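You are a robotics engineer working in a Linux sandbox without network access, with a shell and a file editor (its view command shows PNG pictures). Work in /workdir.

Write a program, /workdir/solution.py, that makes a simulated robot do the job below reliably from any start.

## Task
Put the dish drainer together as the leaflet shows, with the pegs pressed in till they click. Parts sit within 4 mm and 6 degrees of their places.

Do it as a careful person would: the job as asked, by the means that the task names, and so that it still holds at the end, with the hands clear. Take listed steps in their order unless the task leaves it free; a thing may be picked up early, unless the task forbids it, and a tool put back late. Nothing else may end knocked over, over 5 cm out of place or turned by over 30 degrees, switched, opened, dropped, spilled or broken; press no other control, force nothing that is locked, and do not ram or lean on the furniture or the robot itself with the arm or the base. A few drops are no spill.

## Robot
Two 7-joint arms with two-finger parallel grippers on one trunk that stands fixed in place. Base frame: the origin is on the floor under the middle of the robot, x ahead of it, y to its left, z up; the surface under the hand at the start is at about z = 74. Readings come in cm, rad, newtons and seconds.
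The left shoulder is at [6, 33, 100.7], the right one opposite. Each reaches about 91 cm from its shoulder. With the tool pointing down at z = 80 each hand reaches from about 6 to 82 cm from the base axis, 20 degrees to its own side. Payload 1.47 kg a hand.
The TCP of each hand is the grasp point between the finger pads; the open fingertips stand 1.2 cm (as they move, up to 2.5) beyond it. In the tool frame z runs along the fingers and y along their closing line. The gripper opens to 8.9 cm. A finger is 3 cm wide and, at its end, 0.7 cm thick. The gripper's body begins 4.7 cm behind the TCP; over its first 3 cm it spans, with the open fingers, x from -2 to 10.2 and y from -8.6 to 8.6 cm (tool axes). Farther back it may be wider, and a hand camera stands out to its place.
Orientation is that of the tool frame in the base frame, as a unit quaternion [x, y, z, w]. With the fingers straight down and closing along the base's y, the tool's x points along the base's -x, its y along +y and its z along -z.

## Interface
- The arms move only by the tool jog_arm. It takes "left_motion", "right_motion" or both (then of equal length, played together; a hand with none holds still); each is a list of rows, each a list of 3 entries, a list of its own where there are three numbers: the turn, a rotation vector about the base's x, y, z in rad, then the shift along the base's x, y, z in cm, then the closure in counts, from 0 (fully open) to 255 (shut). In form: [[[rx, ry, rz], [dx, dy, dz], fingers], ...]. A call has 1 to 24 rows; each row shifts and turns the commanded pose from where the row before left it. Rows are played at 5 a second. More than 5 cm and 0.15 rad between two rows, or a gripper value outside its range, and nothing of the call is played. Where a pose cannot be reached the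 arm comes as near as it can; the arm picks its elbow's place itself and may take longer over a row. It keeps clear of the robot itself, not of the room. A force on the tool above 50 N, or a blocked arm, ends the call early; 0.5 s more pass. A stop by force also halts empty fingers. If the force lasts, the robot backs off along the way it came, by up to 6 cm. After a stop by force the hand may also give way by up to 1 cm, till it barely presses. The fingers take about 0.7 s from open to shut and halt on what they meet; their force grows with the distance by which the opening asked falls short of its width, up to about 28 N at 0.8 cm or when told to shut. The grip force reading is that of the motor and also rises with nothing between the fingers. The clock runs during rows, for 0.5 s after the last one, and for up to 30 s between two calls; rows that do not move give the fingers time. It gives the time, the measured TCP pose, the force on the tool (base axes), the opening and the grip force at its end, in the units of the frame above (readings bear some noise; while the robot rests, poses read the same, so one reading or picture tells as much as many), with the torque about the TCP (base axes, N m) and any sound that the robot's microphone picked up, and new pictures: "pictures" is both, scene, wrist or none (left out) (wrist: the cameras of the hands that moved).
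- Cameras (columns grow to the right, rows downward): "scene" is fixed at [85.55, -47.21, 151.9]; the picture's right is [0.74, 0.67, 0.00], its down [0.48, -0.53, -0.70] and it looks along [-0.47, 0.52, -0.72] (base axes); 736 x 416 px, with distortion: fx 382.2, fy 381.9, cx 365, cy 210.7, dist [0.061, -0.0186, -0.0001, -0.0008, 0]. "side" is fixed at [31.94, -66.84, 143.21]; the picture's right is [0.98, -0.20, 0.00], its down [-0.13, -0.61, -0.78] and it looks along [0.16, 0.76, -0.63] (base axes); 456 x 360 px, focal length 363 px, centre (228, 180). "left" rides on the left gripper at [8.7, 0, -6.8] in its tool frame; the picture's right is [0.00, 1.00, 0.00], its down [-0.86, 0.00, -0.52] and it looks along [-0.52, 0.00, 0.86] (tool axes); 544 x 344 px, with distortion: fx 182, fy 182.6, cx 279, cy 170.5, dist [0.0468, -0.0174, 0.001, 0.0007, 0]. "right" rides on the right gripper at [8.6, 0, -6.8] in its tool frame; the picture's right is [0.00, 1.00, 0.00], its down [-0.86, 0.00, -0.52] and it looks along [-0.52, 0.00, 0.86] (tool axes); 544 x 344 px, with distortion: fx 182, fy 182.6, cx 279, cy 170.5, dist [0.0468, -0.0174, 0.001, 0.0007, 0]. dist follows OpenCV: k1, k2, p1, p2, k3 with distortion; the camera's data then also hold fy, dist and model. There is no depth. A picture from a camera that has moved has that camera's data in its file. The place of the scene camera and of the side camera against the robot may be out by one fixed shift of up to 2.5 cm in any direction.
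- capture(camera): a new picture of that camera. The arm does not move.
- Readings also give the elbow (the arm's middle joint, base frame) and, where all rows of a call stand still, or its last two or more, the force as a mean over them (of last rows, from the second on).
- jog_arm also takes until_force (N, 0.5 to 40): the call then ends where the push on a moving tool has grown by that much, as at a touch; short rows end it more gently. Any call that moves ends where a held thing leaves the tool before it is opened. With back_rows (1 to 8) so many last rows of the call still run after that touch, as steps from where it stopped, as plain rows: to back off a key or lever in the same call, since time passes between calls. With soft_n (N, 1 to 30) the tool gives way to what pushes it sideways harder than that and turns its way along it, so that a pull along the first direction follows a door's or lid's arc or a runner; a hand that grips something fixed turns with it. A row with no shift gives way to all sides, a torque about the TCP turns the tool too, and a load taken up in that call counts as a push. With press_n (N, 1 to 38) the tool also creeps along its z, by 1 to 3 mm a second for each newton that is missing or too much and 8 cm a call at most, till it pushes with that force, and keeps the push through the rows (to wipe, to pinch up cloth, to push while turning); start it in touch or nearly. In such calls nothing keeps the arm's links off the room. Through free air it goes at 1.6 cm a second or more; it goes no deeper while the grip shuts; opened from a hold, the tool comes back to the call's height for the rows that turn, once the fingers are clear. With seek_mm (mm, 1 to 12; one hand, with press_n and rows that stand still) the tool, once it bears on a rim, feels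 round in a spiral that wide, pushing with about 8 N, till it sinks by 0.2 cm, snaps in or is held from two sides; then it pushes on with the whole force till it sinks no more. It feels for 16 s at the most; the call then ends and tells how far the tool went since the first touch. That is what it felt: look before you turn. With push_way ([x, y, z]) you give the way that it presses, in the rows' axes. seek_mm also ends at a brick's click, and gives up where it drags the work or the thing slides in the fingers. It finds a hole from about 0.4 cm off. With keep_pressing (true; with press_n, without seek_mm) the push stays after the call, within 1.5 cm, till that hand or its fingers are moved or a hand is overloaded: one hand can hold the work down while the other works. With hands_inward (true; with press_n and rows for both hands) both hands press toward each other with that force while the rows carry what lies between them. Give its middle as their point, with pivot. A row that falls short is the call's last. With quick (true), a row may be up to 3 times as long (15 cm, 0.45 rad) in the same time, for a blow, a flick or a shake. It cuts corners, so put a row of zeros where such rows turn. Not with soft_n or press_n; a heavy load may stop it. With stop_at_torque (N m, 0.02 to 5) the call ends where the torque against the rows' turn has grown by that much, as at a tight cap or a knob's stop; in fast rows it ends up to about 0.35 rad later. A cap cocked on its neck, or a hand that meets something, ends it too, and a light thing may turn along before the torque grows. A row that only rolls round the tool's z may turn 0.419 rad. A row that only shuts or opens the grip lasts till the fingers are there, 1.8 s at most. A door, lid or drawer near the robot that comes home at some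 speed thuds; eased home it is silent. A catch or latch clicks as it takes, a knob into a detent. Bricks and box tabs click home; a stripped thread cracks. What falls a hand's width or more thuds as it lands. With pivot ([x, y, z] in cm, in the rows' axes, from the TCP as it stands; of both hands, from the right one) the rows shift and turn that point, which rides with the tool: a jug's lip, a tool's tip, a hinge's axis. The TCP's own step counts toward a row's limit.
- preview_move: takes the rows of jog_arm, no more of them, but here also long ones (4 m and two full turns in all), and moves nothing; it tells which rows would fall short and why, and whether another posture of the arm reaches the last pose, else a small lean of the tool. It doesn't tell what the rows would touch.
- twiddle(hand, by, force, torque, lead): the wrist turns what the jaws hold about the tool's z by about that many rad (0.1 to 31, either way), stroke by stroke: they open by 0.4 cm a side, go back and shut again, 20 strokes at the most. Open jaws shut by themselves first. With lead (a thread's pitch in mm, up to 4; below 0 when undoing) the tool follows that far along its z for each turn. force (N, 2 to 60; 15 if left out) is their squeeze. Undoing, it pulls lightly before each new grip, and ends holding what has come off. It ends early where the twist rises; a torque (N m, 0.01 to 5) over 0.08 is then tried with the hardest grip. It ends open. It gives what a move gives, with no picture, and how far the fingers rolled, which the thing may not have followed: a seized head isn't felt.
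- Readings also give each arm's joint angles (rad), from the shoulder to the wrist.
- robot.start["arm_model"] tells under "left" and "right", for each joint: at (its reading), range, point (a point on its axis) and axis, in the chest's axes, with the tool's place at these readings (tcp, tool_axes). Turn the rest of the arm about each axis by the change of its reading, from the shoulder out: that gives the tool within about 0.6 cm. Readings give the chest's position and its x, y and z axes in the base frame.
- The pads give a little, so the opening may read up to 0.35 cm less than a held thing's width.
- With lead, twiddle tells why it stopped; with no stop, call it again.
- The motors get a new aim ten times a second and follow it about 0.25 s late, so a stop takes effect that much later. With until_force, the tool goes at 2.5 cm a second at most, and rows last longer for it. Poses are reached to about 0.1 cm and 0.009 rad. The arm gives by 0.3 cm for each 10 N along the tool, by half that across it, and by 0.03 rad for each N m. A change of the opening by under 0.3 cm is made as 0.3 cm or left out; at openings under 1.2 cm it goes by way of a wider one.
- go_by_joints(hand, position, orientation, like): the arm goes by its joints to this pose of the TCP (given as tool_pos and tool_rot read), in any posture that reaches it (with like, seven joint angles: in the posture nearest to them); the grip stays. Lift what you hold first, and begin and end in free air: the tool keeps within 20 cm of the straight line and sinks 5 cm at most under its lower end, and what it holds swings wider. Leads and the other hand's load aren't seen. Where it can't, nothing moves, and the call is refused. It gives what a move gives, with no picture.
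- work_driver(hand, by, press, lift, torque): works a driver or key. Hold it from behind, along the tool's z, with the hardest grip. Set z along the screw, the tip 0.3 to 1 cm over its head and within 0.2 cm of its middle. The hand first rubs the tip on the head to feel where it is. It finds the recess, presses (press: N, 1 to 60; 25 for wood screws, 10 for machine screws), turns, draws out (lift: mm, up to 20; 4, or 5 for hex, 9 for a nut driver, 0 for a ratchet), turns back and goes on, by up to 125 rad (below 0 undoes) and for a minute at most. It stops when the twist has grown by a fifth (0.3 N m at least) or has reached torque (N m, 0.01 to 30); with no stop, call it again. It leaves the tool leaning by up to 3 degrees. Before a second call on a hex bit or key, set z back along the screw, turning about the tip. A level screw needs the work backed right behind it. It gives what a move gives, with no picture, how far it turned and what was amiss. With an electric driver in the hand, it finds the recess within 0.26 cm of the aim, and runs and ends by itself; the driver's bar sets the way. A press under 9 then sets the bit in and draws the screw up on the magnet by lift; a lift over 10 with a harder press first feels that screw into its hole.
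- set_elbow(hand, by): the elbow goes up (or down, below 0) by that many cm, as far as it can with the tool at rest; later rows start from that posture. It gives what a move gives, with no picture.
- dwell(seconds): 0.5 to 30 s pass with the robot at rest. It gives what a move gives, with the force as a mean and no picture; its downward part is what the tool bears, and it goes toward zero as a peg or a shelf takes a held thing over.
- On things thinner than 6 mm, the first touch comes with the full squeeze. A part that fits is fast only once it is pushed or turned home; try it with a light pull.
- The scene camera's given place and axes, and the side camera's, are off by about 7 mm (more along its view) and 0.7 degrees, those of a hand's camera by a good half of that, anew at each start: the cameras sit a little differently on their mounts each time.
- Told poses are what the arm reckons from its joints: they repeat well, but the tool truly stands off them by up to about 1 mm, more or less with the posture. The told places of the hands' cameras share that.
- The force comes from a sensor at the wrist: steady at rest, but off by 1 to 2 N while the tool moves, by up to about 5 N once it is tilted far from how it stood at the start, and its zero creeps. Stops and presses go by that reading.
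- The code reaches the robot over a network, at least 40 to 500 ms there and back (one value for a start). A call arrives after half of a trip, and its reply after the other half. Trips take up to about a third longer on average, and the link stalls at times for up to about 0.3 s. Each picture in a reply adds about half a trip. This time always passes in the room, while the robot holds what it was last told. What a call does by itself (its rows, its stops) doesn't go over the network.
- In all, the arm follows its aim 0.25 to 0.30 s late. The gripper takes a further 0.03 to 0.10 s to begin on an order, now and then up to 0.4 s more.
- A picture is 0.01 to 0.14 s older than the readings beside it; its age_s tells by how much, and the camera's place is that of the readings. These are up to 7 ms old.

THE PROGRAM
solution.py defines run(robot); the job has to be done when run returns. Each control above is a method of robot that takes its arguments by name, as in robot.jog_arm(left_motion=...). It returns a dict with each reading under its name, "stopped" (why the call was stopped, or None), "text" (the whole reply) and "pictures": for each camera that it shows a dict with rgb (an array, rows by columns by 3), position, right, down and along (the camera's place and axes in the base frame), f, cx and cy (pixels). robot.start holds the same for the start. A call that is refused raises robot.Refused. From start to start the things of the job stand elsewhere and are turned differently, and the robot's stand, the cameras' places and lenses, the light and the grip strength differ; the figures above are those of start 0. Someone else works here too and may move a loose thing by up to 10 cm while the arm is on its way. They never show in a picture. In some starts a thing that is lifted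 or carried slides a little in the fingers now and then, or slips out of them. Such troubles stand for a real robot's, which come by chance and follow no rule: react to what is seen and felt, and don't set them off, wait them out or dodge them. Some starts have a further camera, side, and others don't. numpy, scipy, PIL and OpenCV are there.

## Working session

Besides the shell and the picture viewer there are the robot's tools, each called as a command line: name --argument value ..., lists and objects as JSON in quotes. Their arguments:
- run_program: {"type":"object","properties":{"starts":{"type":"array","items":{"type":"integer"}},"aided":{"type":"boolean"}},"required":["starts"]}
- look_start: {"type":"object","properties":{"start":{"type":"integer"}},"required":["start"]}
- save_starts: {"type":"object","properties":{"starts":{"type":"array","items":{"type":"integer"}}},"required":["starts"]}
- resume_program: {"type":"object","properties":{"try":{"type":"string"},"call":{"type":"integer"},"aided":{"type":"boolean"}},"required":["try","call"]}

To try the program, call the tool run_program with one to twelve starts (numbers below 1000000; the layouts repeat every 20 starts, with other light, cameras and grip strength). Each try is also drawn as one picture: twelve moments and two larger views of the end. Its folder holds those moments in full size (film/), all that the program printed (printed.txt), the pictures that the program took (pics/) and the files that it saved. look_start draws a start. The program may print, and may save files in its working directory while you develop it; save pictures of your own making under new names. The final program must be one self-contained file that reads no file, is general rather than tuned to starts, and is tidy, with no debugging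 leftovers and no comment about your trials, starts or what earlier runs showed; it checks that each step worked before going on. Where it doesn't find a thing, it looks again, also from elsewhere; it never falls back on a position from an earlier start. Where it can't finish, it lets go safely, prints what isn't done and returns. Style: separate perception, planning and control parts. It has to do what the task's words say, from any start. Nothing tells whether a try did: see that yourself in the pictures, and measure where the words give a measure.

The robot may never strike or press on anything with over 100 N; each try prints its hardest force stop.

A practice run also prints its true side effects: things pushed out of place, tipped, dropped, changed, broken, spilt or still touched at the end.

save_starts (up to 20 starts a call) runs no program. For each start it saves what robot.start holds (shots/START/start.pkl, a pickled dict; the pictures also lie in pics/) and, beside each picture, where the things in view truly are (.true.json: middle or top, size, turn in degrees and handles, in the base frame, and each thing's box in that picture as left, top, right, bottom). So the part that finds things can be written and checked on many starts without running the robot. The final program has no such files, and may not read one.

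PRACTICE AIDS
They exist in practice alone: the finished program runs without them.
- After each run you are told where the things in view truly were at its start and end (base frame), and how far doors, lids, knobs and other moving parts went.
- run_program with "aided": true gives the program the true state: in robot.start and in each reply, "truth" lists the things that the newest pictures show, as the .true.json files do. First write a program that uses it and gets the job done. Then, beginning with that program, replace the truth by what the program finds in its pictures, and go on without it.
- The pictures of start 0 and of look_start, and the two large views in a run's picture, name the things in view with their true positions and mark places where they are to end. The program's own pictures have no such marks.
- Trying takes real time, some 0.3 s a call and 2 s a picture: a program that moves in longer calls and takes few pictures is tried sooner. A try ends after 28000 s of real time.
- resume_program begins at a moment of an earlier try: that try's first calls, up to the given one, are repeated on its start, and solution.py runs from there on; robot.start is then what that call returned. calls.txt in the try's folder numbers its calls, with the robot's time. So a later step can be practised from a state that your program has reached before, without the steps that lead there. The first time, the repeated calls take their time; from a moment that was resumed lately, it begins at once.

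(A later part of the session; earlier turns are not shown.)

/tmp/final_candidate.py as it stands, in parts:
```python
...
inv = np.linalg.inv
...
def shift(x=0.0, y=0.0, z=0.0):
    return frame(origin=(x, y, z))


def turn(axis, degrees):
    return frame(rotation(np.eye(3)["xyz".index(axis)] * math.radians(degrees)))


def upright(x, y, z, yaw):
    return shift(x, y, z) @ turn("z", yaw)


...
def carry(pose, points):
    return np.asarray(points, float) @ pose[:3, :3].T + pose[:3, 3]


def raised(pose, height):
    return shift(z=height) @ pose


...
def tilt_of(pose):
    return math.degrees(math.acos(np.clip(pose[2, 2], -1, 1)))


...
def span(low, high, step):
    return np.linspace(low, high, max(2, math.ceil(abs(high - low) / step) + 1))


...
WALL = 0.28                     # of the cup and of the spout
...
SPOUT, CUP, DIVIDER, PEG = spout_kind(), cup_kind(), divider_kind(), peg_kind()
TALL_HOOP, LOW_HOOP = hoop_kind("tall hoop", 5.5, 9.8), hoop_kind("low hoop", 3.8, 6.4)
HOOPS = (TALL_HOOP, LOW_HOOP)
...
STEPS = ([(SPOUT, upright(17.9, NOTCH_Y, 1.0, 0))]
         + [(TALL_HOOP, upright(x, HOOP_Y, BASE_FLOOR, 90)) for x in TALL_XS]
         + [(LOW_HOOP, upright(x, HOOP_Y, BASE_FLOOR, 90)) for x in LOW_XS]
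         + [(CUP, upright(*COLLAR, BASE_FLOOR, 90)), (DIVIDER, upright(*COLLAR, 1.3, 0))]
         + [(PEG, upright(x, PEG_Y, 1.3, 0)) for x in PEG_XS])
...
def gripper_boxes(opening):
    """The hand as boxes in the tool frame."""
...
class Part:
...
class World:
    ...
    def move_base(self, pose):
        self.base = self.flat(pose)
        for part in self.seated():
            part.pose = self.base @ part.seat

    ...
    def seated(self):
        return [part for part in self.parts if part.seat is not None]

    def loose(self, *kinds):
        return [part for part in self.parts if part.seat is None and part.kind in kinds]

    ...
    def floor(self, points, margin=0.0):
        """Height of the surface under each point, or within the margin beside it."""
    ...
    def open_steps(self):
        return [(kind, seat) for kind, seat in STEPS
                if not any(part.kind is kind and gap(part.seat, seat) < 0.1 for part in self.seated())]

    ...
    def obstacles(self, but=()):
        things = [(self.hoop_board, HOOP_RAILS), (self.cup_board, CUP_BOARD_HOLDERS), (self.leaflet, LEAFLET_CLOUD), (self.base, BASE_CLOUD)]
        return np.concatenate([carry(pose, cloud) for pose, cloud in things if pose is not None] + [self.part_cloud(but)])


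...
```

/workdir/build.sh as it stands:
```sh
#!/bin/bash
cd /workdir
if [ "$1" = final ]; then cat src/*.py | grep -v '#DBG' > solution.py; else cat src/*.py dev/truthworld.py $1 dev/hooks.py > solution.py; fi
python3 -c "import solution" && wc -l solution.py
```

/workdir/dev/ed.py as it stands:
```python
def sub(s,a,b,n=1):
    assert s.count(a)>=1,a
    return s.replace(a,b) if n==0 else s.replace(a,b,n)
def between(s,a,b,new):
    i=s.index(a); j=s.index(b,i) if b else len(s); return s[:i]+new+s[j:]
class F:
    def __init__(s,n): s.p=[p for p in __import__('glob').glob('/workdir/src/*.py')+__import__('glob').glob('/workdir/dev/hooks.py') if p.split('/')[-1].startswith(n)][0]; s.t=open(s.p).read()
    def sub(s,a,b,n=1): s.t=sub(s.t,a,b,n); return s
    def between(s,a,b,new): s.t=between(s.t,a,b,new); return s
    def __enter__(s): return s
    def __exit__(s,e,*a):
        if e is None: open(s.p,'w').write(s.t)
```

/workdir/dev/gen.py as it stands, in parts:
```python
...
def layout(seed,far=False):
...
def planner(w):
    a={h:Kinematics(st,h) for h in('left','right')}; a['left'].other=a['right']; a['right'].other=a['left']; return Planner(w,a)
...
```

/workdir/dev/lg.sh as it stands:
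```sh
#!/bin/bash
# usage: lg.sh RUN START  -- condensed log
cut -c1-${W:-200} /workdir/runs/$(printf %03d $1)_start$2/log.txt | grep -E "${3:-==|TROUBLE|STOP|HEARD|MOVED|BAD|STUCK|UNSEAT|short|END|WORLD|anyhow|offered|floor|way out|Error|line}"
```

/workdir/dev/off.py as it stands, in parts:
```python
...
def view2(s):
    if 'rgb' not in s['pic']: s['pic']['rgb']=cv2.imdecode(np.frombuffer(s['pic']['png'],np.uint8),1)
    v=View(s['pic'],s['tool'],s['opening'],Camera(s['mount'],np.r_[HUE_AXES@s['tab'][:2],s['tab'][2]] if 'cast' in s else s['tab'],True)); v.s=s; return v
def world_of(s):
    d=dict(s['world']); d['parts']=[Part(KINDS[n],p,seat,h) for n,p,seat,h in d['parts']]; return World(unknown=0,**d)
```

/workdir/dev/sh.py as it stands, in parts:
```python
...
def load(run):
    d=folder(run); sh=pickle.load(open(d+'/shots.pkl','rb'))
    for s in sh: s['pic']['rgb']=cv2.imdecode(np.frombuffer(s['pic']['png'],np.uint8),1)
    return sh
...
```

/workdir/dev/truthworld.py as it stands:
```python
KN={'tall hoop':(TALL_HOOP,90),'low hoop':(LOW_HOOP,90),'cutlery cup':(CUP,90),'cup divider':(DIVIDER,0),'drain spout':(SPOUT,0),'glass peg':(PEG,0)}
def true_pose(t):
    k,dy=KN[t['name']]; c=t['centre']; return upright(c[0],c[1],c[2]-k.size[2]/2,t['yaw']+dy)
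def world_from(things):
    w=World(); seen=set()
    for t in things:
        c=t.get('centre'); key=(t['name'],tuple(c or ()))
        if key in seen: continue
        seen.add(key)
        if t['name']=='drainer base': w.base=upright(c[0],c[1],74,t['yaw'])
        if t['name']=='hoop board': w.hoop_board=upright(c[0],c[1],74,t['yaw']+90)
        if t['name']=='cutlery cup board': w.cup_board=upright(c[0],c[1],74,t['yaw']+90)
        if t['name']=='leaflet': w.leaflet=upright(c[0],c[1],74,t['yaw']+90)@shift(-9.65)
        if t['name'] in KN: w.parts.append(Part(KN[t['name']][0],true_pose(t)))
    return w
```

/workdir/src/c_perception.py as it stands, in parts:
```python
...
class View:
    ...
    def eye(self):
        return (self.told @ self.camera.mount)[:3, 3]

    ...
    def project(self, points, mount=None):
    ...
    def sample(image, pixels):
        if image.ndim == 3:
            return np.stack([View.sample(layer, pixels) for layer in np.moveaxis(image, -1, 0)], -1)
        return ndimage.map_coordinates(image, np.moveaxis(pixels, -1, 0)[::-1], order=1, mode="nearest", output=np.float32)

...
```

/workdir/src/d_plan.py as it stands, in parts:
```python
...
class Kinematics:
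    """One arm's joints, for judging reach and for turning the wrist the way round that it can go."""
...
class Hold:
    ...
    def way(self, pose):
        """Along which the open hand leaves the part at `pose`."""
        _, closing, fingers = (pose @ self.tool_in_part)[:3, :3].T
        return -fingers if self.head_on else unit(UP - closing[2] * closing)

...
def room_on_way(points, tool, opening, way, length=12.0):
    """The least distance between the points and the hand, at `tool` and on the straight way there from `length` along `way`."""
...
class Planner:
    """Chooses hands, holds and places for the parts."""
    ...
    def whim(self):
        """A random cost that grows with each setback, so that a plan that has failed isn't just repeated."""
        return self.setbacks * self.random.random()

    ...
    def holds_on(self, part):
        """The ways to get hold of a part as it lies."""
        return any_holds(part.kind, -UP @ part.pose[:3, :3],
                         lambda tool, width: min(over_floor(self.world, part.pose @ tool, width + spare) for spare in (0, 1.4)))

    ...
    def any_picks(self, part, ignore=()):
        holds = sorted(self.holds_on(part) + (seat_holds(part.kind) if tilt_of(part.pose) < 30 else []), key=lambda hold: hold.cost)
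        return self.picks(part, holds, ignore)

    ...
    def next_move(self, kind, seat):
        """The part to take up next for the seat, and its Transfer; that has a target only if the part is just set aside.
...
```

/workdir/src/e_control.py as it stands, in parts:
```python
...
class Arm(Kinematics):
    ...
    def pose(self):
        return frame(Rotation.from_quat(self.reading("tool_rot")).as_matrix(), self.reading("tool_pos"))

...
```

View /tmp/v.png

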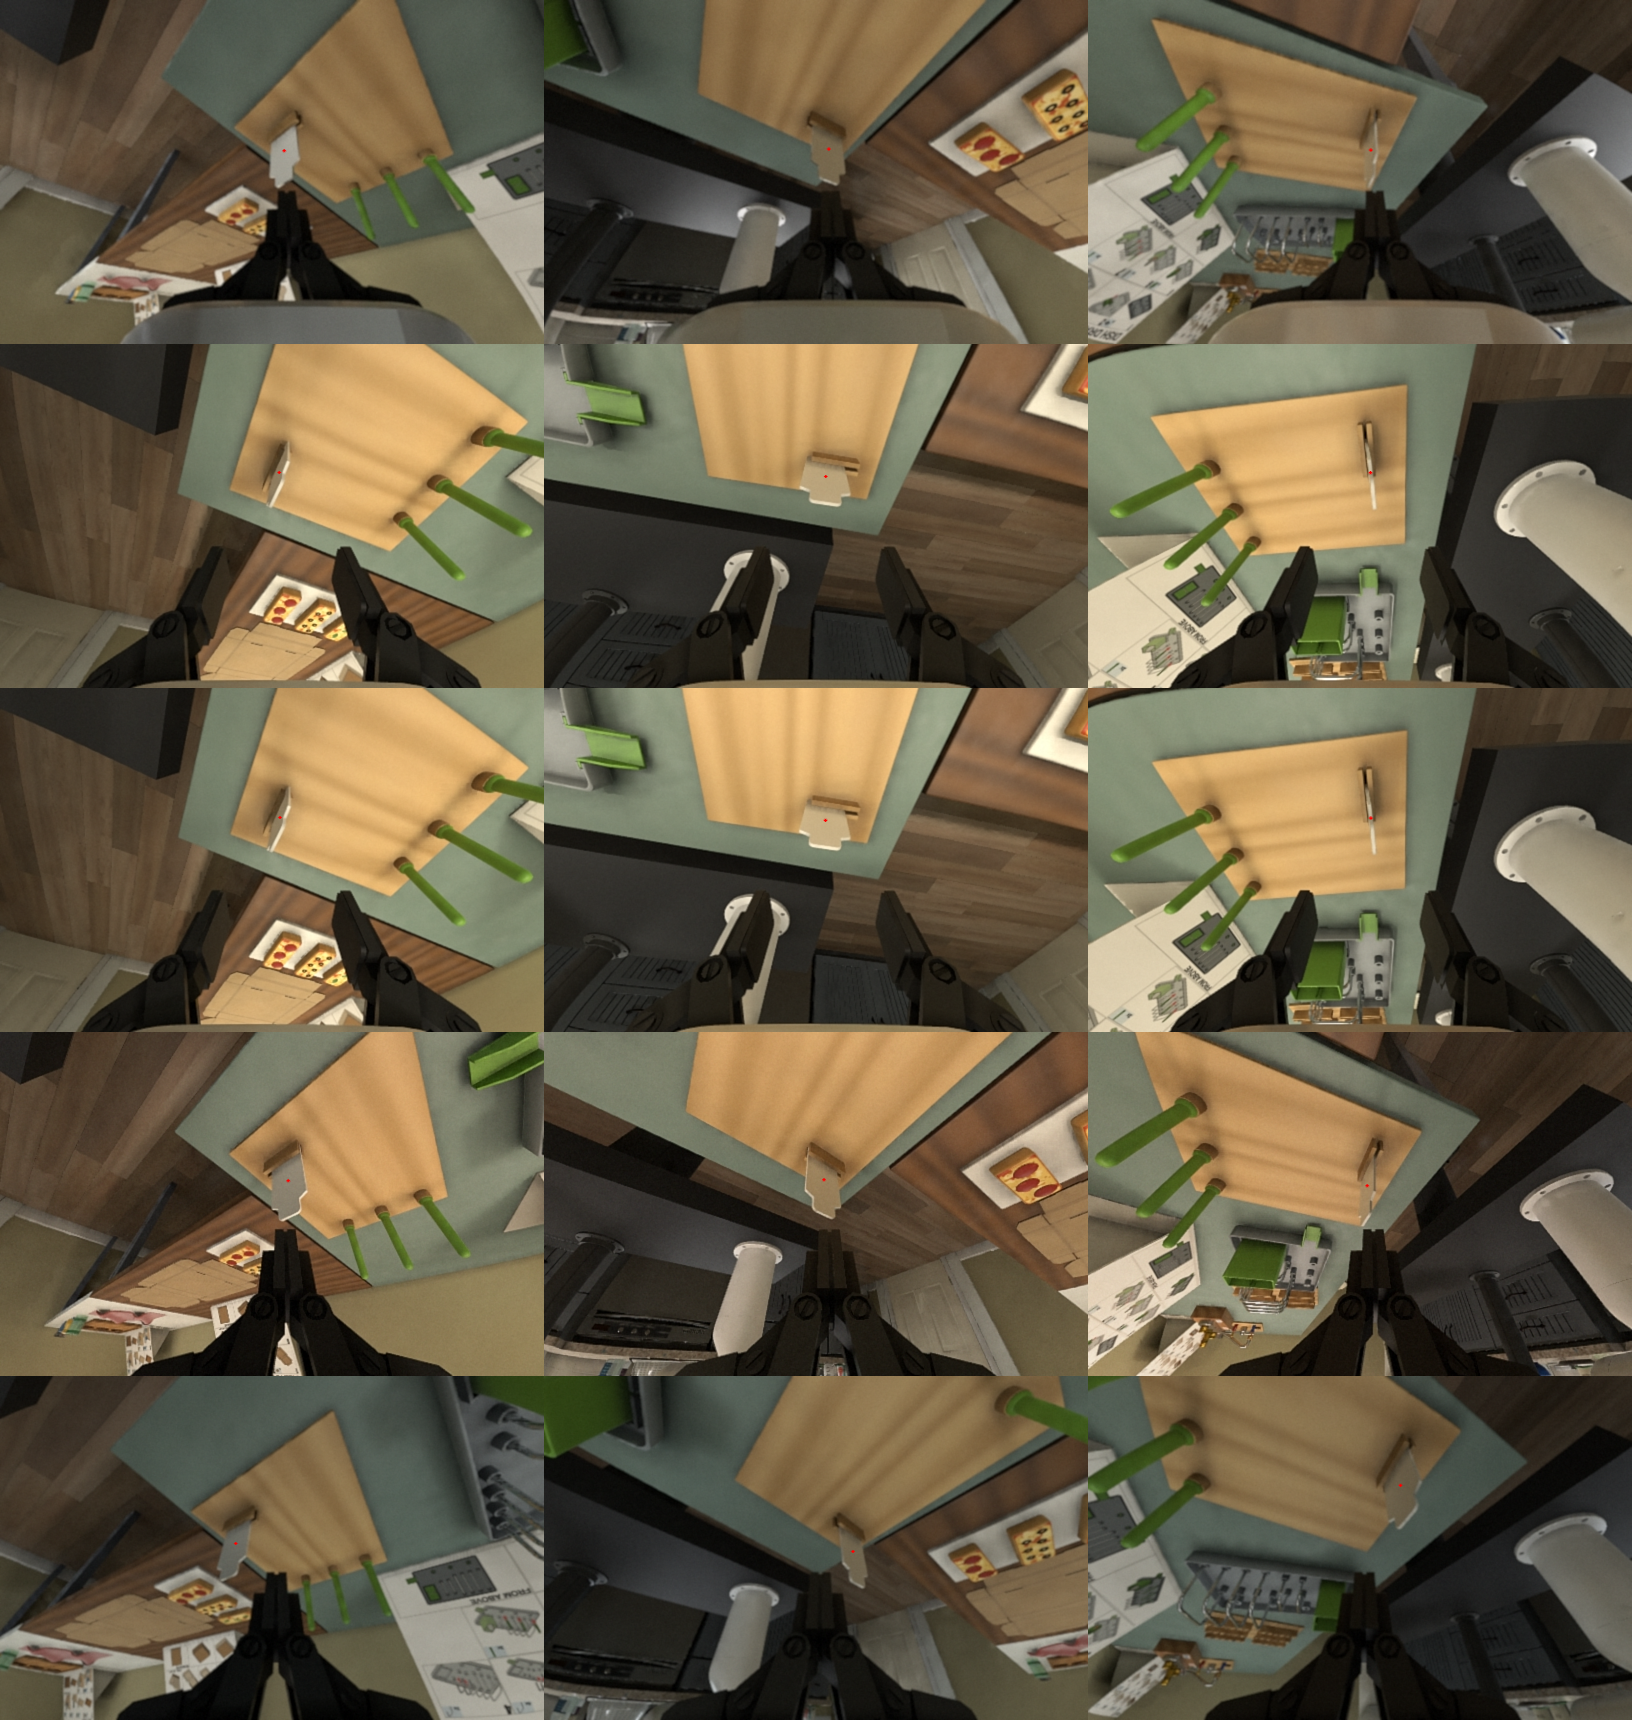

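```bash
cd /workdir/dev; export OMP_NUM_THREADS=1; python3 - <<'E'
from off import *
sh=load('35.33'); ims=[]
# own-camera view of own fingers, rectified onto the tool's y-z plane at x=1.5
for s in [s for s in sh if s['call'] in (1009,1018)]+[s for s in sh if s['opening']<0.8][:1]:
    v=view2(s); ys,zs=np.meshgrid(np.arange(-6,6,.02),np.arange(3.5,-4,-.02)); P=np.dstack([np.full_like(ys,1.5),ys,zs])
    im=v.sample(s['pic']['rgb'].astype(np.float32),v.project(carry(s['tool'],P.reshape(-1,3)))).reshape(*ys.shape,3)
    im=np.clip(255*(np.clip(im,0,255)/255)**.45,0,255).astype(np.uint8).copy()
    for lo,hi in gripper_boxes(s['opening'])[:8]:
        f=lambda q:(int((q[1]+6)*50),int((3.5-q[2])*50)); cv2.rectangle(im,f(lo),f(hi),(255,0,0),1)
    ims.append(im)
cv2.imwrite('/tmp/v.png',np.hstack(ims)[...,::-1])
E
```

```text
(no output)
```

View /tmp/v.png

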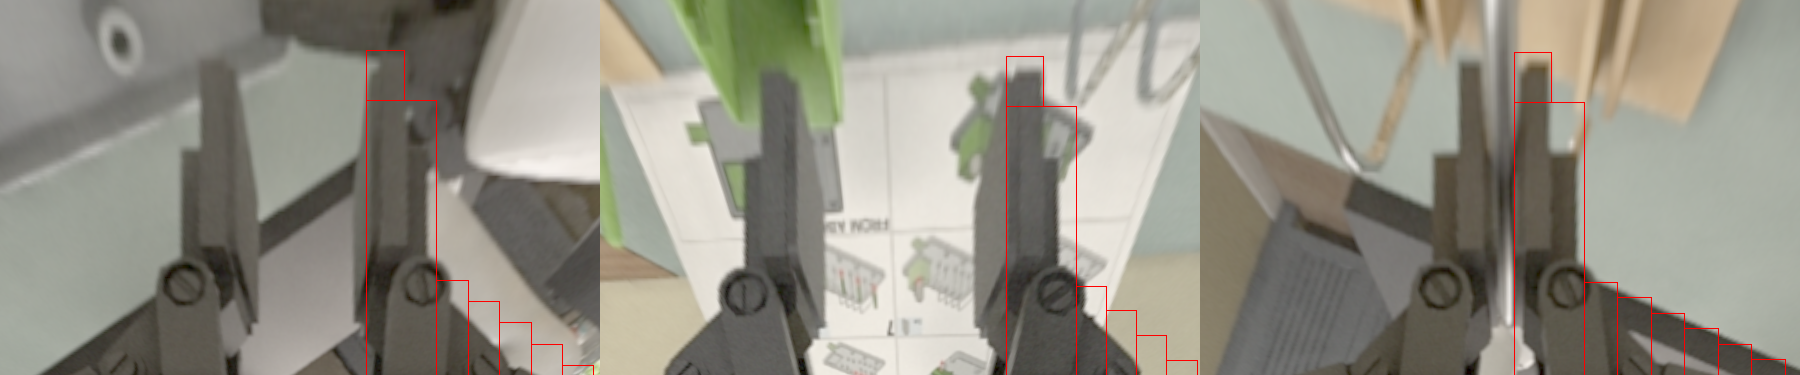

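```bash
cd /workdir/dev; export OMP_NUM_THREADS=1; cat cover.py; cat gen.py | head -60; python3 - <<'E'
from off import *
st=pickle.load(open("/workdir/shots/1/start.pkl","rb"))
w=world_of(dict(world=pickle.load(open('/tmp/w201.pkl','rb')))); p=[p for p in w.parts if p.astray][0]
P=Planner(w,{h:Kinematics(st,h) for h in("left","right")}); H=P.holds_on(p); obs=w.obstacles([p])
print(len(H))
for sb in (0,1,2,3):
    P.setbacks=sb; print(sb,len(list(P.any_picks(p))))
for spare in (.9,.55):
    r=sorted([(room_on_way(obs,p.pose@h.tool_in_part,.6+spare,h.way(p.pose)),round(180-tilt_of(p.pose@h.tool_in_part)),tuple(carry(inv(w.base)@p.pose,h.point).round(1))) for h in H])[::-1]
    print(spare,[(round(a,2),b,c) for a,b,c in r[:6]])
E
```

```text
from gen import *
import collections
ATT={SPOUT:dict(side=turn('x',90),top=turn('x',180),back=turn('y',-90)),CUP:dict(wide=turn('x',90),narrow=turn('y',90),top=turn('x',180)),DIVIDER:dict(flat=turn('x',90)),PEG:dict(flat=turn('x',91.8)),TALL_HOOP:dict(flat=turn('x',90)),LOW_HOOP:dict(flat=turn('x',90))}
def case(seed,kind,att):
    r=np.random.default_rng(seed); w=layout(seed); idx=[i for i,(k,_) in enumerate(STEPS) if k is kind]; n=r.choice(idx)
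    for k,seat in STEPS[:n]:
        p=w.loose(k)[0]; p.seat=seat; p.in_holder=False
    w.move_base(w.base); p=w.loose(kind)[0]; home=p.centre; w.parts.remove(p)
    for _ in range(2000):
        t=r.uniform(0,1)**1.5; c=home*(1-t)+w.base[:3,3]*t+r.normal(size=3)*5
        pose=upright(*c[:2],0,r.uniform(0,360))@ATT[kind][att]@shift(*-kind.middle); pts=carry(pose,kind.cloud); fl=w.floor(pts)
        if fl.max()-fl.min()>.1 or c[0]<30: continue
        pose=raised(pose,(fl-pts[:,2]).max()); pts=carry(pose,kind.cloud); ob=w.obstacles()
        inside=np.all(abs(carry(inv(pose),ob)-kind.middle)<np.array(kind.size)/2,axis=1).any() and kind not in HOOPS
        if distances(pts,ob).min()>.3 and not inside: break
    part=Part(kind,pose); w.parts.append(part); P=planner(w); out=[]; t0=time.time()
    for _ in range(30):
        if not any(q.astray for q in w.parts): return 'ok',out,time.time()-t0
        k,seat=w.open_steps()[0]; m=P.next_move(k,seat)
        if m is None: break
        q,g=m
        if g.target is None:
            q.seat=seat; q.in_holder=False; w.move_base(w.base)
            if q is part: out.append(f"w{g.hold.width}/l{180-tilt_of(pose@g.hold.tool_in_part):.0f}/c{g.cost:.0f}")
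        else: out.append('-'+q.kind.name[:3]); q.pose=g.target; q.seat=None; q.in_holder=any(gap(g.target,s)<.1 for s in P.slots(q.kind))
    where='base' if np.all(abs(carry(inv(w.base),part.centre)[:2])<BASE_HALF) else 'board' if w.floor(part.centre[None])[0]>74.1 else 'table'
    return 'FAIL',out+[where,part.centre.round(),'pick' if next(P.any_picks(part),None) else 'nopick'],time.time()-t0
if __name__=='__main__':
  for kind in ATT:
    for att in ATT[kind]:
        if len(sys.argv)>2 and not any(a in kind.name+att for a in sys.argv[2:]): continue
        res=[(s,*case(s,kind,att)) for s in range(200,200+int(sys.argv[1]))]
        print(kind.name,att,sum(r[1]=='ok' for r in res),'/',len(res),f"{max(r[3] for r in res):.0f}s",' '.join(''.join(r[2]) for r in res if r[1]=='ok'),flush=True)
        for r in res:
            if r[1]!='ok': print('    ',r[0],*r[2],flush=True)
import glob,json,pickle,time,sys
exec(''.join(open('/workdir/'+f).read() for f in ['src/a_geom.py','src/b_kit.py','src/d_plan.py','dev/truthworld.py']))
np.set_printoptions(precision=1,suppress=True,linewidth=200)
st=pickle.load(open('/workdir/shots/1/start.pkl','rb'))
def rect(p,h): return ((float(p[0,3]),float(p[1,3])),(2.*h[0],2.*h[1]),yaw_of(p))
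def hit(a,b): return cv2.rotatedRectangleIntersection(a,b)[0]!=0
def layout(seed,far=False):
    r=np.random.default_rng(seed); U=r.uniform
    x,y=U(56,62) if far else U(40,62),U(-11,12)
    while True:
        w=World(unknown=0); w.base=upright(x+U(-3,2),y+U(-2,2),74,U(-180,180))
        w.hoop_board=upright(x+U(-2,4),y+U(31,39),74,U(-12,12)); w.cup_board=upright(x+U(-2,3),y-U(31,39),74,U(-7,7))
        w.leaflet=upright(x+U(18,22),y+U(-7,2),74,U(-7,7))
        b=rect(w.base,(16.5,11))
        if not any(hit(b,q) for q in (rect(w.hoop_board,BOARD_HALF),rect(w.cup_board,BOARD_HALF),rect(w.leaflet@shift(10),(10,21)))): break
    for k,s in zip(r.permutation([0,0,0,0,1,1]),HOOP_SLOTS): w.parts.append(Part(HOOPS[k],w.hoop_board@s,in_holder=True))
    w.parts+=[Part(PEG,w.cup_board@s,in_holder=True) for s in PEG_HOLDERS]+[Part(DIVIDER,w.cup_board@DIVIDER_SLOT,in_holder=True)]
    for k in (CUP,SPOUT):
        while True:
            p=w.cup_board@upright(U(-16,17),U(-13,15),0,U(-180,180)); p[2,3]=w.floor(carry(p,k.cloud)).max()
            if room_for(k,p,w.obstacles())>0.6 and not hit(rect(p,np.array(k.size)/2),b) and p[2,3]<75 : break
        w.parts.append(Part(k,p))
    return w
def real(s):
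    w=world_from([t for f in glob.glob(f'/workdir/shots/{s}/pics/*.true.json') for t in json.load(open(f))['things']]); w.unknown=0
    for p in w.parts: p.in_holder=p.kind not in (CUP,SPOUT)
    if w.cup_board is None: w.cup_board=[p for p in w.parts if p.kind is DIVIDER][0].pose@inv(DIVIDER_SLOT@turn('z',180))
    if s==1: w.leaflet=upright(79,0,74,0); w.hoop_board=upright(64.4,34.6,74,0)
    return w
def planner(w):
    a={h:Kinematics(st,h) for h in('left','right')}; a['left'].other=a['right']; a['right'].other=a['left']; return Planner(w,a)
def simulate(w):
    P=planner(w); out=[]; t0=time.time()
    for kind,seat in STEPS:
        if not w.loose(kind): out.append('--'); continue
        for k in range(4):
            part,g=P.next_move(kind,seat) or (w.loose(kind)[0],None); direct=g is None or g.target is None
            if direct: break
            out.append(f'[aside {part.kind.name} {'l' if g.arm.shoulder[1]>0 else 'r'} w{g.hold.width} l{180-tilt_of(g.hold.tool_in_part):.0f}]'); part.pose=g.target
        if g is None or not direct: out.append(kind.name+':NONE')
        elif g.cost>1.9: out.append(f"{kind.name[:3]}:{'l' if g.arm.shoulder[1]>0 else 'r'}{180-tilt_of(g.hold.tool_in_part):.0f}/w{g.hold.width}/{g.cost:.1f}{'' if g.hold.fitting else 'H'}")
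        part.seat=seat; w.move_base(w.base)
    return ' '.join(out)+f' {time.time()-t0:.0f}s'
if __name__=='__main__':
    for a in sys.argv[1:]:
        w=real(int(a[1:])) if a[0]=='r' else layout(int(a[1:]),a[0]=='f')
        print(a,w.base[:2,3],round(yaw_of(w.base)),simulate(w),flush=True)
410
0 0
1 0
2 0
3 0
0.9 [(np.float64(0.01), 30, (np.float64(-8.3), np.float64(-4.9), np.float64(1.4))), (np.float64(0.01), 30, (np.float64(-8.3), np.float64(-4.9), np.float64(1.4))), (np.float64(0.01), 30, (np.float64(-8.3), np.float64(-4.9), np.float64(1.4))), (np.float64(0.01), 30, (np.float64(-8.3), np.float64(-4.9), np.float64(1.4))), (np.float64(0.0), 57, (np.float64(-6.0), np.float64(-5.0), np.float64(1.4))), (np.float64(0.0), 57, (np.float64(-6.0), np.float64(-5.0), np.float64(1.4)))]
0.55 [(np.float64(0.15), 30, (np.float64(-8.3), np.float64(-4.9), np.float64(1.4))), (np.float64(0.15), 30, (np.float64(-8.3), np.float64(-4.9), np.float64(1.4))), (np.float64(0.15), 30, (np.float64(-8.3), np.float64(-4.9), np.float64(1.4))), (np.float64(0.15), 30, (np.float64(-8.3), np.float64(-4.9), np.float64(1.4))), (np.float64(0.0), 57, (np.float64(-6.0), np.float64(-5.0), np.float64(1.4))), (np.float64(0.0), 57, (np.float64(-6.0), np.float64(-5.0), np.float64(1.4)))]
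```

```bash
cd /workdir; export OMP_NUM_THREADS=1; PYTHONPATH=dev python3 - <<'E'
from ed import F
with F('b_') as f:
    f.sub("side = [((-1.5, inner, tip - 1.0), (1.5, inner + 0.75, tip)), ((-1.5, inner, -5.0), (1.5, inner + 1.4, tip - 1.0))]",
          "side = [((-1.5, inner, -5.0), (1.5, inner + 0.72, tip)), ((-1.1, inner, -5.0), (1.1, inner + 1.4, tip - 1.3))]")
    f.sub("side.append(((-1.5, y0, -9.0), (1.5, y1, z0)))","side.append(((-1.5, y0 - 0.7 * (k == 0), -9.0), (1.5, y1, z0)))")
    f.sub("span(0.6, top - bend - 1.0, 1.2)","span(0.3, top - bend - 0.6, 0.9)")
with F('d_') as f:
    f.sub("for spare in (1.3, 0.9) if hold.width == WALL else (2.4, 1.4, 0.9):","for spare in (1.3, 0.9) if hold.width == WALL else (2.4, 1.4, 0.9, 0.6)[:3 + (part.astray and self.setbacks > 0)]:")
    f.sub("+ (spare < 1) + self.whim()","+ (spare < 1) + (spare < 0.7) + self.whim()")
E
cd dev; cat > v7.py <<'E'
from off import *
st=pickle.load(open("/workdir/shots/1/start.pkl","rb"))
w=world_of(dict(world=pickle.load(open('/tmp/w201.pkl','rb')))); p=[p for p in w.parts if p.astray][0]
a={h:Kinematics(st,h) for h in('left','right')}; a['left'].other=a['right']; a['right'].other=a['left']
P=Planner(w,a); H=P.holds_on(p); obs=w.obstacles([p])
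print(len(H))
for sb in (0,1,2,3):
    P.setbacks=sb; t=time.time(); m=P.next_move(*w.open_steps()[0]); print(sb,len(list(P.any_picks(p))),m and (m[0].kind.name,m[0].astray,m[1].cost,m[1].opening),time.time()-t)
for spare in (.9,.6):
    r=sorted([(room_on_way(obs,p.pose@h.tool_in_part,.6+spare,h.way(p.pose)),round(180-tilt_of(p.pose@h.tool_in_part)),carry(inv(w.base)@p.pose,h.point).round(1).tolist()) for h in H])[::-1]
    print(spare,[(round(float(a),2),b,c) for a,b,c in r[:12:2]])
E
python3 v7.py
```

```text
548
0 0 None 12.843219518661499
1 56 ('tall hoop', True, np.float64(3.705083204202575), 2.0) 7.946025371551514
2 145 ('tall hoop', True, np.float64(4.412658814815403), 2.0) 9.024373769760132
3 145 ('tall hoop', True, np.float64(5.209926045343419), 2.0) 8.96076250076294
0.9 [(0.23, 45, [-7.3, -4.9, 1.4]), (0.23, 45, [-7.3, -4.9, 1.4]), (0.23, 30, [-8.2, -4.9, 1.4]), (0.23, 30, [-8.2, -4.9, 1.4]), (0.22, 30, [-8.4, 6.2, 1.3]), (0.22, 30, [-8.4, 6.2, 1.3])]
0.6 [(0.38, 30, [-8.2, -4.9, 1.4]), (0.38, 30, [-8.2, -4.9, 1.4]), (0.35, 30, [-8.4, 6.2, 1.3]), (0.35, 30, [-8.4, 6.2, 1.3]), (0.34, 45, [-7.3, -4.9, 1.4]), (0.34, 45, [-7.3, -4.9, 1.4])]
```

```bash
cd /workdir/dev; export OMP_NUM_THREADS=1; cat > cover2.py <<'E'
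from gen import *
from multiprocessing import Pool
ATT={SPOUT:[np.eye(4),turn('x',90),turn('x',180),turn('y',-90)],CUP:[turn('x',90),turn('y',90)],DIVIDER:[turn('x',90)],PEG:[turn('x',91.8)],TALL_HOOP:[turn('x',90)],LOW_HOOP:[turn('x',90)]}
K={k.name[:3]:k for k in ATT}
def make(seed,kind):
    r=np.random.default_rng(seed); w=layout(seed); idx=[i for i,(k,_) in enumerate(STEPS) if k is kind]; n=r.choice(idx)
    for k,seat in STEPS[:n]:
        p=w.loose(k)[0]; p.seat=seat; p.in_holder=False
    w.move_base(w.base); p=w.loose(kind)[0]; w.parts.remove(p); ob=w.obstacles(); T=cKDTree(ob)
    for _ in range(20000):
        pose=w.base@upright(r.uniform(-15,15),r.uniform(-10,10),0,r.uniform(0,360))@ATT[kind][r.integers(len(ATT[kind]))]@shift(*-kind.middle); pts=carry(pose,kind.cloud); fl=w.floor(pts,-.4)
        if fl.min()<74.5: continue
        pose=raised(pose,(fl-pts[:,2]).max()); pts=carry(pose,kind.cloud)
        if T.query(pts*(1,1,0)+(0,0,75.9))[0].min()>(.35 if kind in HOOPS else .25) and T.query(pts*(1,1,0)+(0,0,76.6))[0].min()>.25 and T.query(pts)[0].min()>.25: break
    else: return None,None,None
    part=Part(kind,pose); w.parts.append(part); return w,part,n
def case(a):
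    seed,kind=a[0],K[a[1]]; w,part,n=make(seed,kind)
    if w is None: return '.'
    P=planner(w)
    for sb in (0,1,2):
        P.setbacks=sb; g=next(P.any_picks(part),None)
        if g: return f"{sb}"+('n' if g.opening-g.hold.width<.7 else '')
    if next(P.any_picks(part,[q for q in w.seated() if q.kind not in (SPOUT,PEG)]),None): return 'dig'
    return f'NONE({seed},n{n})'
if __name__=='__main__':
    for k in sys.argv[2:]:
        t=time.time(); print(k,' '.join(Pool(2).map(case,[(s,k) for s in range(300,300+int(sys.argv[1]))],1)),round(time.time()-t),flush=True)
E
python3 cover2.py 16 tal low div peg spo
```

```text
tal 0 0 0 0 0 0 0 0 0 0 0 0 0 0 0 0 5
low 0 dig dig 1n dig 0 0 dig dig dig dig dig 0 dig dig dig 17
div dig dig dig dig dig dig dig dig dig dig NONE(310,n8) dig NONE(312,n8) dig dig dig 10
peg dig dig dig dig dig dig 0 dig dig dig dig dig NONE(312,n9) dig dig dig 19
spo 0 0 0 0 0 0 0 0 0 0 0 0 0 0 0 0 1
```

```bash
cd /workdir; grep -H "aside True" runs/*/log.txt | sed 's/runs\///; s/\/log.txt//' | cut -c1-150 | tail -30; cat dev/exp3.py; grep -H "TROUBLE" runs/0{22,25,30,35}*/log.txt | grep -E "slipped" | sed 's/runs\///; s/\/log.txt//' | cut -c1-120
```

```text
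017_start27:== 0spo_ right cost 3.1 lean 5 w 0.28 at [0.4  1.55 1.3 ] fitting False aside True t 146.3 call 80
017_start29:== 0spo_ right cost 1.5 lean 16 w 3.4 at [0.3 0.  1.3] fitting True aside True t 160.7 call 90
022_start104:== 0spo_ right cost 1.2 lean 10 w 3.4 at [0.3 0.  1.3] fitting True aside True t 175.8 call 91
022_start104:== 0spo_ right cost 1.7 lean 9 w 3.4 at [0.3 0.  1.3] fitting True aside True t 347.3 call 171
022_start128:== 0cup_ right cost 0.0 lean 6 w 5.6 at [0.  0.  7.8] fitting True aside True t 144.9 call 82
022_start169:== 0spo_ right cost 2.5 lean 6 w 0.28 at [-0.4  -1.55  1.3 ] fitting False aside True t 161.1 call 88
022_start89:== 0spo_ right cost 2.2 lean 6 w 0.28 at [ 0.4  -1.55  1.3 ] fitting False aside True t 158.3 call 84
025_start109:== 0spo_ right cost 2.1 lean 17 w 3.4 at [0.4 0.  1.2] fitting False aside True t 168.4 call 91
025_start44:== 0spo_ right cost 1.2 lean 10 w 3.4 at [0.3 0.  1.3] fitting True aside True t 189.5 call 101
025_start89:== 0spo_ right cost 2.4 lean 7 w 0.28 at [-0.4  -1.55  1.3 ] fitting False aside True t 149.4 call 94
027_start20:== 10div_ right cost 0.3 lean 0 w 0.3 at [ 0.   0.  10.3] fitting True aside True t 2579.1 call 1559
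027_start20:== 9cup_ left cost 0.0 lean 0 w 5.6 at [0.  0.  7.8] fitting True aside True t 2633.8 call 1585
027_start20:== 8low_ left cost 0.2 lean 20 w 0.6 at [0.  0.  6.1] fitting True aside True t 2679.8 call 1605
027_start20:== 7low_ left cost 0.0 lean 20 w 0.6 at [0.  0.  6.1] fitting True aside True t 2721.9 call 1628
027_start20:== 6tal_ left cost 0.2 lean 20 w 0.6 at [0.  0.  9.5] fitting True aside True t 2770.2 call 1658
027_start20:== 5tal_ left cost 0.2 lean 20 w 0.6 at [0.  0.  9.5] fitting True aside True t 2809.8 call 1678
027_start20:== 4peg_ right cost 1.6 lean 0 w 1.25 at [0.   0.   9.33] fitting False aside True t 2845.4 call 1696
027_start20:== 7low_ left cost 0.0 lean 20 w 0.6 at [0.  0.  6.1] fitting True aside True t 3288.2 call 1971
027_start21:== 0spo_ right cost 1.0 lean 10 w 3.4 at [0.3 0.  1.3] fitting True aside True t 168.4 call 90
027_start28:== 0cup_ right cost 0.0 lean 6 w 5.6 at [0.  0.  7.8] fitting True aside True t 148.6 call 93
027_start47:== 0spo_ left cost 3.0 lean 5 w 0.28 at [-0.4   1.55  1.3 ] fitting False aside True t 187.0 call 103
030_start14:== 0spo_ right cost 2.2 lean 0 w 0.28 at [ 0.4  -1.55  1.3 ] fitting False aside True t 143.3 call 90
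030_start18:== 0cup_ right cost 0.0 lean 0 w 5.6 at [0.  0.  7.8] fitting True aside True t 170.5 call 94
035_start34:== 0spo_ right cost 2.2 lean 0 w 0.28 at [ 0.4  -1.55  1.3 ] fitting False aside True t 220.2 call 132
035_start34:== 5tal_ left cost 0.2 lean 20 w 0.6 at [0.  0.  9.5] fitting True aside True t 698.0 call 433
035_start34:== 4tal_ left cost 0.2 lean 20 w 0.6 at [0.  0.  9.5] fitting True aside True t 736.3 call 459
035_start34:== 3low_ right cost 2.9 lean 0 w 0.6 at [-0.8  0.   6.1] fitting False aside True t 770.8 call 480
035_start36:== 0cup_ right cost 0.0 lean 7 w 5.6 at [0.  0.  7.8] fitting True aside True t 154.7 call 97
035_start38:== 0cup_ right cost 0.0 lean 0 w 5.6 at [0.  0.  7.8] fitting True aside True t 149.3 call 90
035_start39:== 0cup_ right cost 0.7 lean 9 w 5.6 at [0.  0.  7.8] fitting True aside True t 138.9 call 86
# deliberate drops during the carry, to exercise the recovery
DROP=dict(left=None,rng=None)
PLAN={'spout':1,'tall hoop':2,'low hoop':1,'cup':1,'divider':1,'peg':2}
_jog=Arm.jog
def jog(self,steps,**options):
    if DROP['left'] is None:
        DROP['left']=dict(PLAN); DROP['rng']=np.random.default_rng(int(self.link.robot.start['pictures']['left']['rgb'].sum())); DROP['done']=set()
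    n=len(D['world'].seated()) if 'world' in D else 0
    if self.load and D['tag']=='hover' and len(steps)>=5 and not options and DROP['left'][self.load.name]>0 and n not in DROP['done']:
        DROP['left'][self.load.name]-=1; DROP['done'].add(n)
        k=int(DROP['rng'].integers(1,min(len(steps),22)-1)); op=int(255*(1-min(8.9,self.hold.width+3)/8.9))
        rows=[[np.asarray(a,float).tolist(),np.asarray(b,float).tolist(),255 if i<k else op] for i,(a,b) in enumerate(steps[:k+2])]
        self.link.call('jog_arm',**{f'{self.hand}_motion':rows})
        dbg('== DROP',self.load.name,k,len(steps),self.pose[:3,3]); D['drop']=self.load.name
        self.link.call('jog_arm',**{f'{self.hand}_motion':[[[0,0,0],[0,0,0],op]]*4})
        self.link.call('jog_arm',**{f'{self.hand}_motion':[[[0,0,0],[0,0,0],255]]})
    return _jog(self,steps,**options)
Arm.jog=jog
022_start128:TROUBLE 1tal_hover the tall hoop slipped out of the fingers call 192
022_start128:TROUBLE 8div_lift the divider slipped out of the fingers call 501
022_start23:TROUBLE 6low_hover the low hoop slipped out of the fingers call 312
022_start23:TROUBLE 6low_lift the low hoop slipped out of the fingers call 364
022_start81:TROUBLE 0spo_hover the spout slipped out of the fingers call 101
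022_start81:TROUBLE 1tal_lift the tall hoop slipped out of the fingers call 189
022_start89:TROUBLE 4tal_hover the tall hoop slipped out of the fingers call 264
025_start146:TROUBLE 2tal_lift the tall hoop slipped out of the fingers call 195
025_start146:TROUBLE 5low_hover the low hoop slipped out of the fingers call 307
025_start44:TROUBLE 1tal_hover the tall hoop slipped out of the fingers call 246
025_start44:TROUBLE 4tal_hover the tall hoop slipped out of the fingers call 624
025_start44:TROUBLE 4tal_give the tall hoop slipped out of the fingers call 1096
025_start44:TROUBLE 4tal_give the tall hoop slipped out of the fingers call 1199
025_start63:TROUBLE 2tal_lift the tall hoop slipped out of the fingers call 303
025_start63:TROUBLE 4tal_hover the tall hoop slipped out of the fingers call 462
025_start63:TROUBLE 5low_hover the low hoop slipped out of the fingers call 609
030_start11:TROUBLE 4tal_lift the tall hoop slipped out of the fingers call 313
030_start12:TROUBLE 3tal_hover the tall hoop slipped out of the fingers call 322
030_start17:TROUBLE 1tal_hover the tall hoop slipped out of the fingers call 159
030_start17:TROUBLE 2tal_search the tall hoop slipped out of the fingers call 1103
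030_start18:TROUBLE 2tal_lift the tall hoop slipped out of the fingers call 244
035_start201:TROUBLE 1tal_hover the tall hoop slipped out of the fingers call 312
035_start33:TROUBLE 8div_hover the divider slipped out of the fingers call 454
035_start33:TROUBLE 8div_lift the divider slipped out of the fingers call 750
035_start33:TROUBLE 8div_lift the divider slipped out of the fingers call 797
035_start33:TROUBLE 8div_lift the divider slipped out of the fingers call 845
035_start33:TROUBLE 8div_lift the divider slipped out of the fingers call 892
035_start33:TROUBLE 8div_lift the divider slipped out of the fingers call 939
035_start33:TROUBLE 8div_take the divider slipped out of the fingers call 1013
035_start34:TROUBLE 4tal_lift the tall hoop slipped out of the fingers call 335
035_start34:TROUBLE 5low_hover the low hoop slipped out of the fingers call 398
035_start34:TROUBLE 3low_lift the low hoop slipped out of the fingers call 514
035_start37:TROUBLE 5low_hover the low hoop slipped out of the fingers call 341
```

```bash
cd /workdir; export OMP_NUM_THREADS=1; PYTHONPATH=dev python3 - <<'E'
from ed import F
with F('d_') as f:
    f.sub("(2.4, 1.4, 0.9, 0.6)[:3 + (part.astray and self.setbacks > 0)]:","(2.4, 1.4, 0.9):")
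    f.sub("+ (spare < 0.7) ","")
E
cd dev; python3 mkres.py 035_start33 495; cd ..; ./build.sh dev/exp7.py
```

```text
2747 solution.py
```

resume_program --try "035_start33" --call 481 --aided true

```text
start 33: the program ran to its end; ended at 1021 s after 213 calls; force stops 0; side effects: none; picture: runs/039_start33/film.png
truly, at the start (base frame, cm): drainer base middle [44.7, 3.9, 75.6], turned -97.0 degrees; tall hoop middle [52.6, 44.2, 79.8], turned -85.0 degrees; tall hoop middle [54.0, 29.2, 79.8], turned -85.0 degrees; tall hoop middle [38.2, 35.3, 79.8], turned -85.0 degrees; tall hoop middle [38.9, 27.8, 79.8], turned -85.0 degrees; low hoop middle [53.3, 36.7, 78.1], turned -85.0 degrees; low hoop middle [37.5, 42.8, 78.1], turned -85.0 degrees; cutlery cup middle [43.1, -26.4, 79.6], turned 49.0 degrees; cup divider middle [35.0, -40.5, 80.5], turned -88.0 degrees; drain spout middle [46.3, -43.1, 76.0], turned -166.0 degrees; glass peg middle [55.6, -26.4, 80.8], turned 92.0 degrees; glass peg middle [55.7, -32.9, 80.8], turned 92.0 degrees; glass peg middle [55.9, -39.4, 80.8], turned 92.0 degrees; hoop board middle [45.7, 36.0, 75.6], turned -85.0 degrees; cutlery cup board middle [44.8, -34.7, 75.7], turned -88.0 degrees; leaflet middle [71.7, -5.1, 87.3], turned -91.0 degrees
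truly, at the end (base frame, cm): drainer base middle [44.7, 3.9, 75.6], turned -97.0 degrees; tall hoop middle [48.0, 6.2, 79.8], turned -97.0 degrees; tall hoop middle [48.4, 9.7, 79.8], turned -97.0 degrees; tall hoop middle [48.9, 13.3, 79.8], turned -97.0 degrees; tall hoop middle [49.4, 16.9, 79.8], turned -97.0 degrees; low hoop middle [47.0, -0.9, 78.1], turned -97.0 degrees; low hoop middle [47.5, 2.6, 78.1], turned -97.0 degrees; cutlery cup middle [47.5, -7.7, 79.6], turned 82.0 degrees; cup divider middle [47.4, -7.7, 80.9], turned -98.0 degrees; drain spout middle [36.9, -13.2, 75.9], turned -97.0 degrees; glass peg middle [38.8, 16.3, 81.0], turned 43.0 degrees; glass peg middle [37.7, 7.8, 81.0], turned 53.0 degrees; glass peg middle [36.5, -0.6, 81.0], turned 53.0 degrees; pepperoni pizza slice middle [46.5, -65.0, 76.0], turned -87.0 degrees; hoop board middle [45.7, 36.0, 75.6], turned -85.0 degrees; cutlery cup board middle [44.7, -34.8, 75.7], turned -88.0 degrees
All parts are fitted.
```

```bash
cd /workdir/dev; W=170 ./lg.sh 39 33 '==|grip|floor|TROUBLE|offered|END|STOP|BAD'; python3 mkres.py 035_start201 352; grep -n "" ../runs/035_start201/log.txt | grep -E "TROUBLE|==" | cut -c1-160; sed -n 340,353p ../runs/035_start201/calls.txt
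```

```text
== 8div_ right cost 2.9 lean 15 w 4.76 at [0. 0. 2.] fitting False aside False t 0 call 0
 floor -0.055 [0.1 0.1 0. ]
 grip 4.81 27.8 [ 0.1 -1.6  3.9]
 held lift 4.81 prior T d=[-0.02 -0.37 -0.23] yaw=0.2 tilt=90/90.0 BAD 62/72 -> T d=[-0.06 -0.11 -0.13] yaw=-0.2 tilt=90/89.9
== hand over to left cost 0.8 fitting True w 0.3 at [ 0.   0.  10.3] leans 66 66 call 27
 offered 4 139 162 1 0.432 T d=[0.14 0.02 0.08] yaw=0.9 tilt=67/66.1
 offered 5 207 232 1 0.063 T d=[0.17 0.02 0.11] yaw=1.6 tilt=67/66.0
 offered 6 274 322 1 0.056 T d=[0.16 0.03 0.09] yaw=1.7 tilt=67/65.8
 grip 0.32 25.0 [ 0.6  0.1 -0.2]
== 9peg_ right cost 0.0 lean 0 w 1.25 at [0.  0.  9.7] fitting True aside False t 837.0 call 80
 grip 1.24 28.1 [ 0.2 -0.4 -0.3]
== 10peg_ right cost 0.0 lean 0 w 1.25 at [0.  0.  9.7] fitting True aside False t 891.7 call 118
 grip 1.24 28.0 [ 0.1  0.1 -0.6]
== 11peg_ right cost 0.0 lean 0 w 1.25 at [0.  0.  9.7] fitting True aside False t 936.0 call 152
 grip 1.24 28.0 [-0.1 -0.3 -0.5]
END t 1021.1 calls 213 pics 49
44:== 0spo_ right cost 2.9 lean 20 w 3.4 at [0.81 0.   1.3 ] fitting True aside False t 128.0 call 84
65:== 1tal_ left cost 0.0 lean 20 w 0.6 at [0.  0.  9.5] fitting True aside False t 215.4 call 144
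82:TROUBLE 1tal_again the tall hoop isn't in its seat call 192
88:== 1tal_ left cost 1.2 lean 0 w 0.6 at [5.5 0.  0.6] fitting False aside False t 380.7 call 256
97:== hand over to right cost 0.0 fitting True w 0.6 at [0.  0.  9.5] leans 74 74 call 279
106:TROUBLE 1tal_hover the tall hoop slipped out of the fingers call 312
110:TROUBLE 1tal_Rclose the tall hoop can't be brought to its place call 349
146:TROUBLE 1tal_RRclose the tall hoop can't be brought to its place call 470
182:TROUBLE 1tal_RRRclose the tall hoop can't be brought to its place call 594
218:TROUBLE 1tal_RRRRclose the tall hoop can't be brought to its place call 717
254:TROUBLE 1tal_RRRRRclose the tall hoop can't be brought to its place call 846
290:TROUBLE 1tal_RRRRRRclose the tall hoop can't be brought to its place call 965
326:TROUBLE 1tal_RRRRRRRclose the tall hoop can't be brought to its place call 1082
362:TROUBLE 1tal_RRRRRRRRclose the tall hoop can't be brought to its place call 1209
340 517.0 s jog_arm
341 517.1 s capture
342 520.0 s jog_arm
343 520.0 s capture
344 522.3 s jog_arm
345 523.3 s jog_arm
346 523.4 s capture
347 526.4 s jog_arm
348 528.0 s jog_arm
349 528.0 s capture
350 538.5 s jog_arm
351 540.8 s jog_arm
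352 540.9 s capture
353 543.3 s jog_arm
```

```bash
cd /workdir; ./build.sh dev/exp7.py
```

```text
2747 solution.py
```

resume_program --try "035_start201" --call 349 --aided true

```text
start 201: the program ran to its end; ended at 3544 s after 2038 calls; force stops 0; side effects: drainer hoop3 on the floor; picture: runs/040_start201/film.png
truly, at the start (base frame, cm): drainer base middle [60.3, 1.8, 75.6], turned -15.0 degrees; tall hoop middle [72.0, 42.1, 79.8], turned -90.0 degrees; tall hoop middle [72.0, 27.1, 79.8], turned -90.0 degrees; tall hoop middle [56.8, 34.6, 79.8], turned -90.0 degrees; tall hoop middle [56.8, 27.1, 79.8], turned -90.0 degrees; low hoop middle [72.0, 34.6, 78.1], turned -90.0 degrees; low hoop middle [56.8, 42.1, 78.1], turned -90.0 degrees; cutlery cup middle [44.9, -23.6, 79.4], turned 158.0 degrees; cup divider middle [51.4, -40.0, 80.5], turned -92.0 degrees; drain spout middle [60.5, -44.4, 76.0], turned -148.0 degrees; glass peg middle [72.9, -27.2, 80.8], turned 88.0 degrees; glass peg middle [72.6, -33.7, 80.8], turned 88.0 degrees; glass peg middle [72.4, -40.2, 80.8], turned 88.0 degrees; cutlery cup board middle [61.6, -34.8, 75.7], turned -92.0 degrees
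truly, at the end (base frame, cm): drainer base middle [60.3, 1.9, 75.6], turned -15.0 degrees; tall hoop middle [55.0, 6.5, 79.8], turned -15.0 degrees; tall hoop middle [51.5, 7.4, 79.8], turned 165.0 degrees; tall hoop middle [48.1, 8.3, 79.8], turned 165.0 degrees; tall hoop middle [36.4, -65.9, 0.3], turned 84.0 degrees; low hoop middle [72.0, 34.7, 78.1], turned -90.0 degrees; low hoop middle [56.8, 42.2, 78.1], turned -90.0 degrees; cutlery cup middle [44.9, -23.6, 79.4], turned 158.0 degrees; cup divider middle [51.4, -40.0, 80.5], turned -92.0 degrees; drain spout middle [76.1, -8.1, 75.9], turned -15.0 degrees; glass peg middle [72.9, -27.2, 80.8], turned 88.0 degrees; glass peg middle [72.6, -33.7, 80.8], turned 88.0 degrees; glass peg middle [72.4, -40.2, 80.8], turned 88.0 degrees
truly, parts that move: pizza box right front ear turns from 90 (shut) to 0 (open) degrees: -0 at the start, -0 to -0 on the way, -0 at the end
Looking again, as the tall hoop can't be brought to its place.
Looking again, as the tall hoop can't be brought to its place.
Offering it anew, as the tall hoop has shifted in the right hand.
Searching, as the tall hoop slipped out of the fingers.
Searching, as the tall hoop slipped out of the fingers.
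Looking again, as the tall hoop wasn't found.
Looking again, as the tall hoop wasn't found.
Looking again, as the tall hoop wasn't found.
Not fitted: tall hoop, low hoop, low hoop, cup, divider, peg, peg, peg
```

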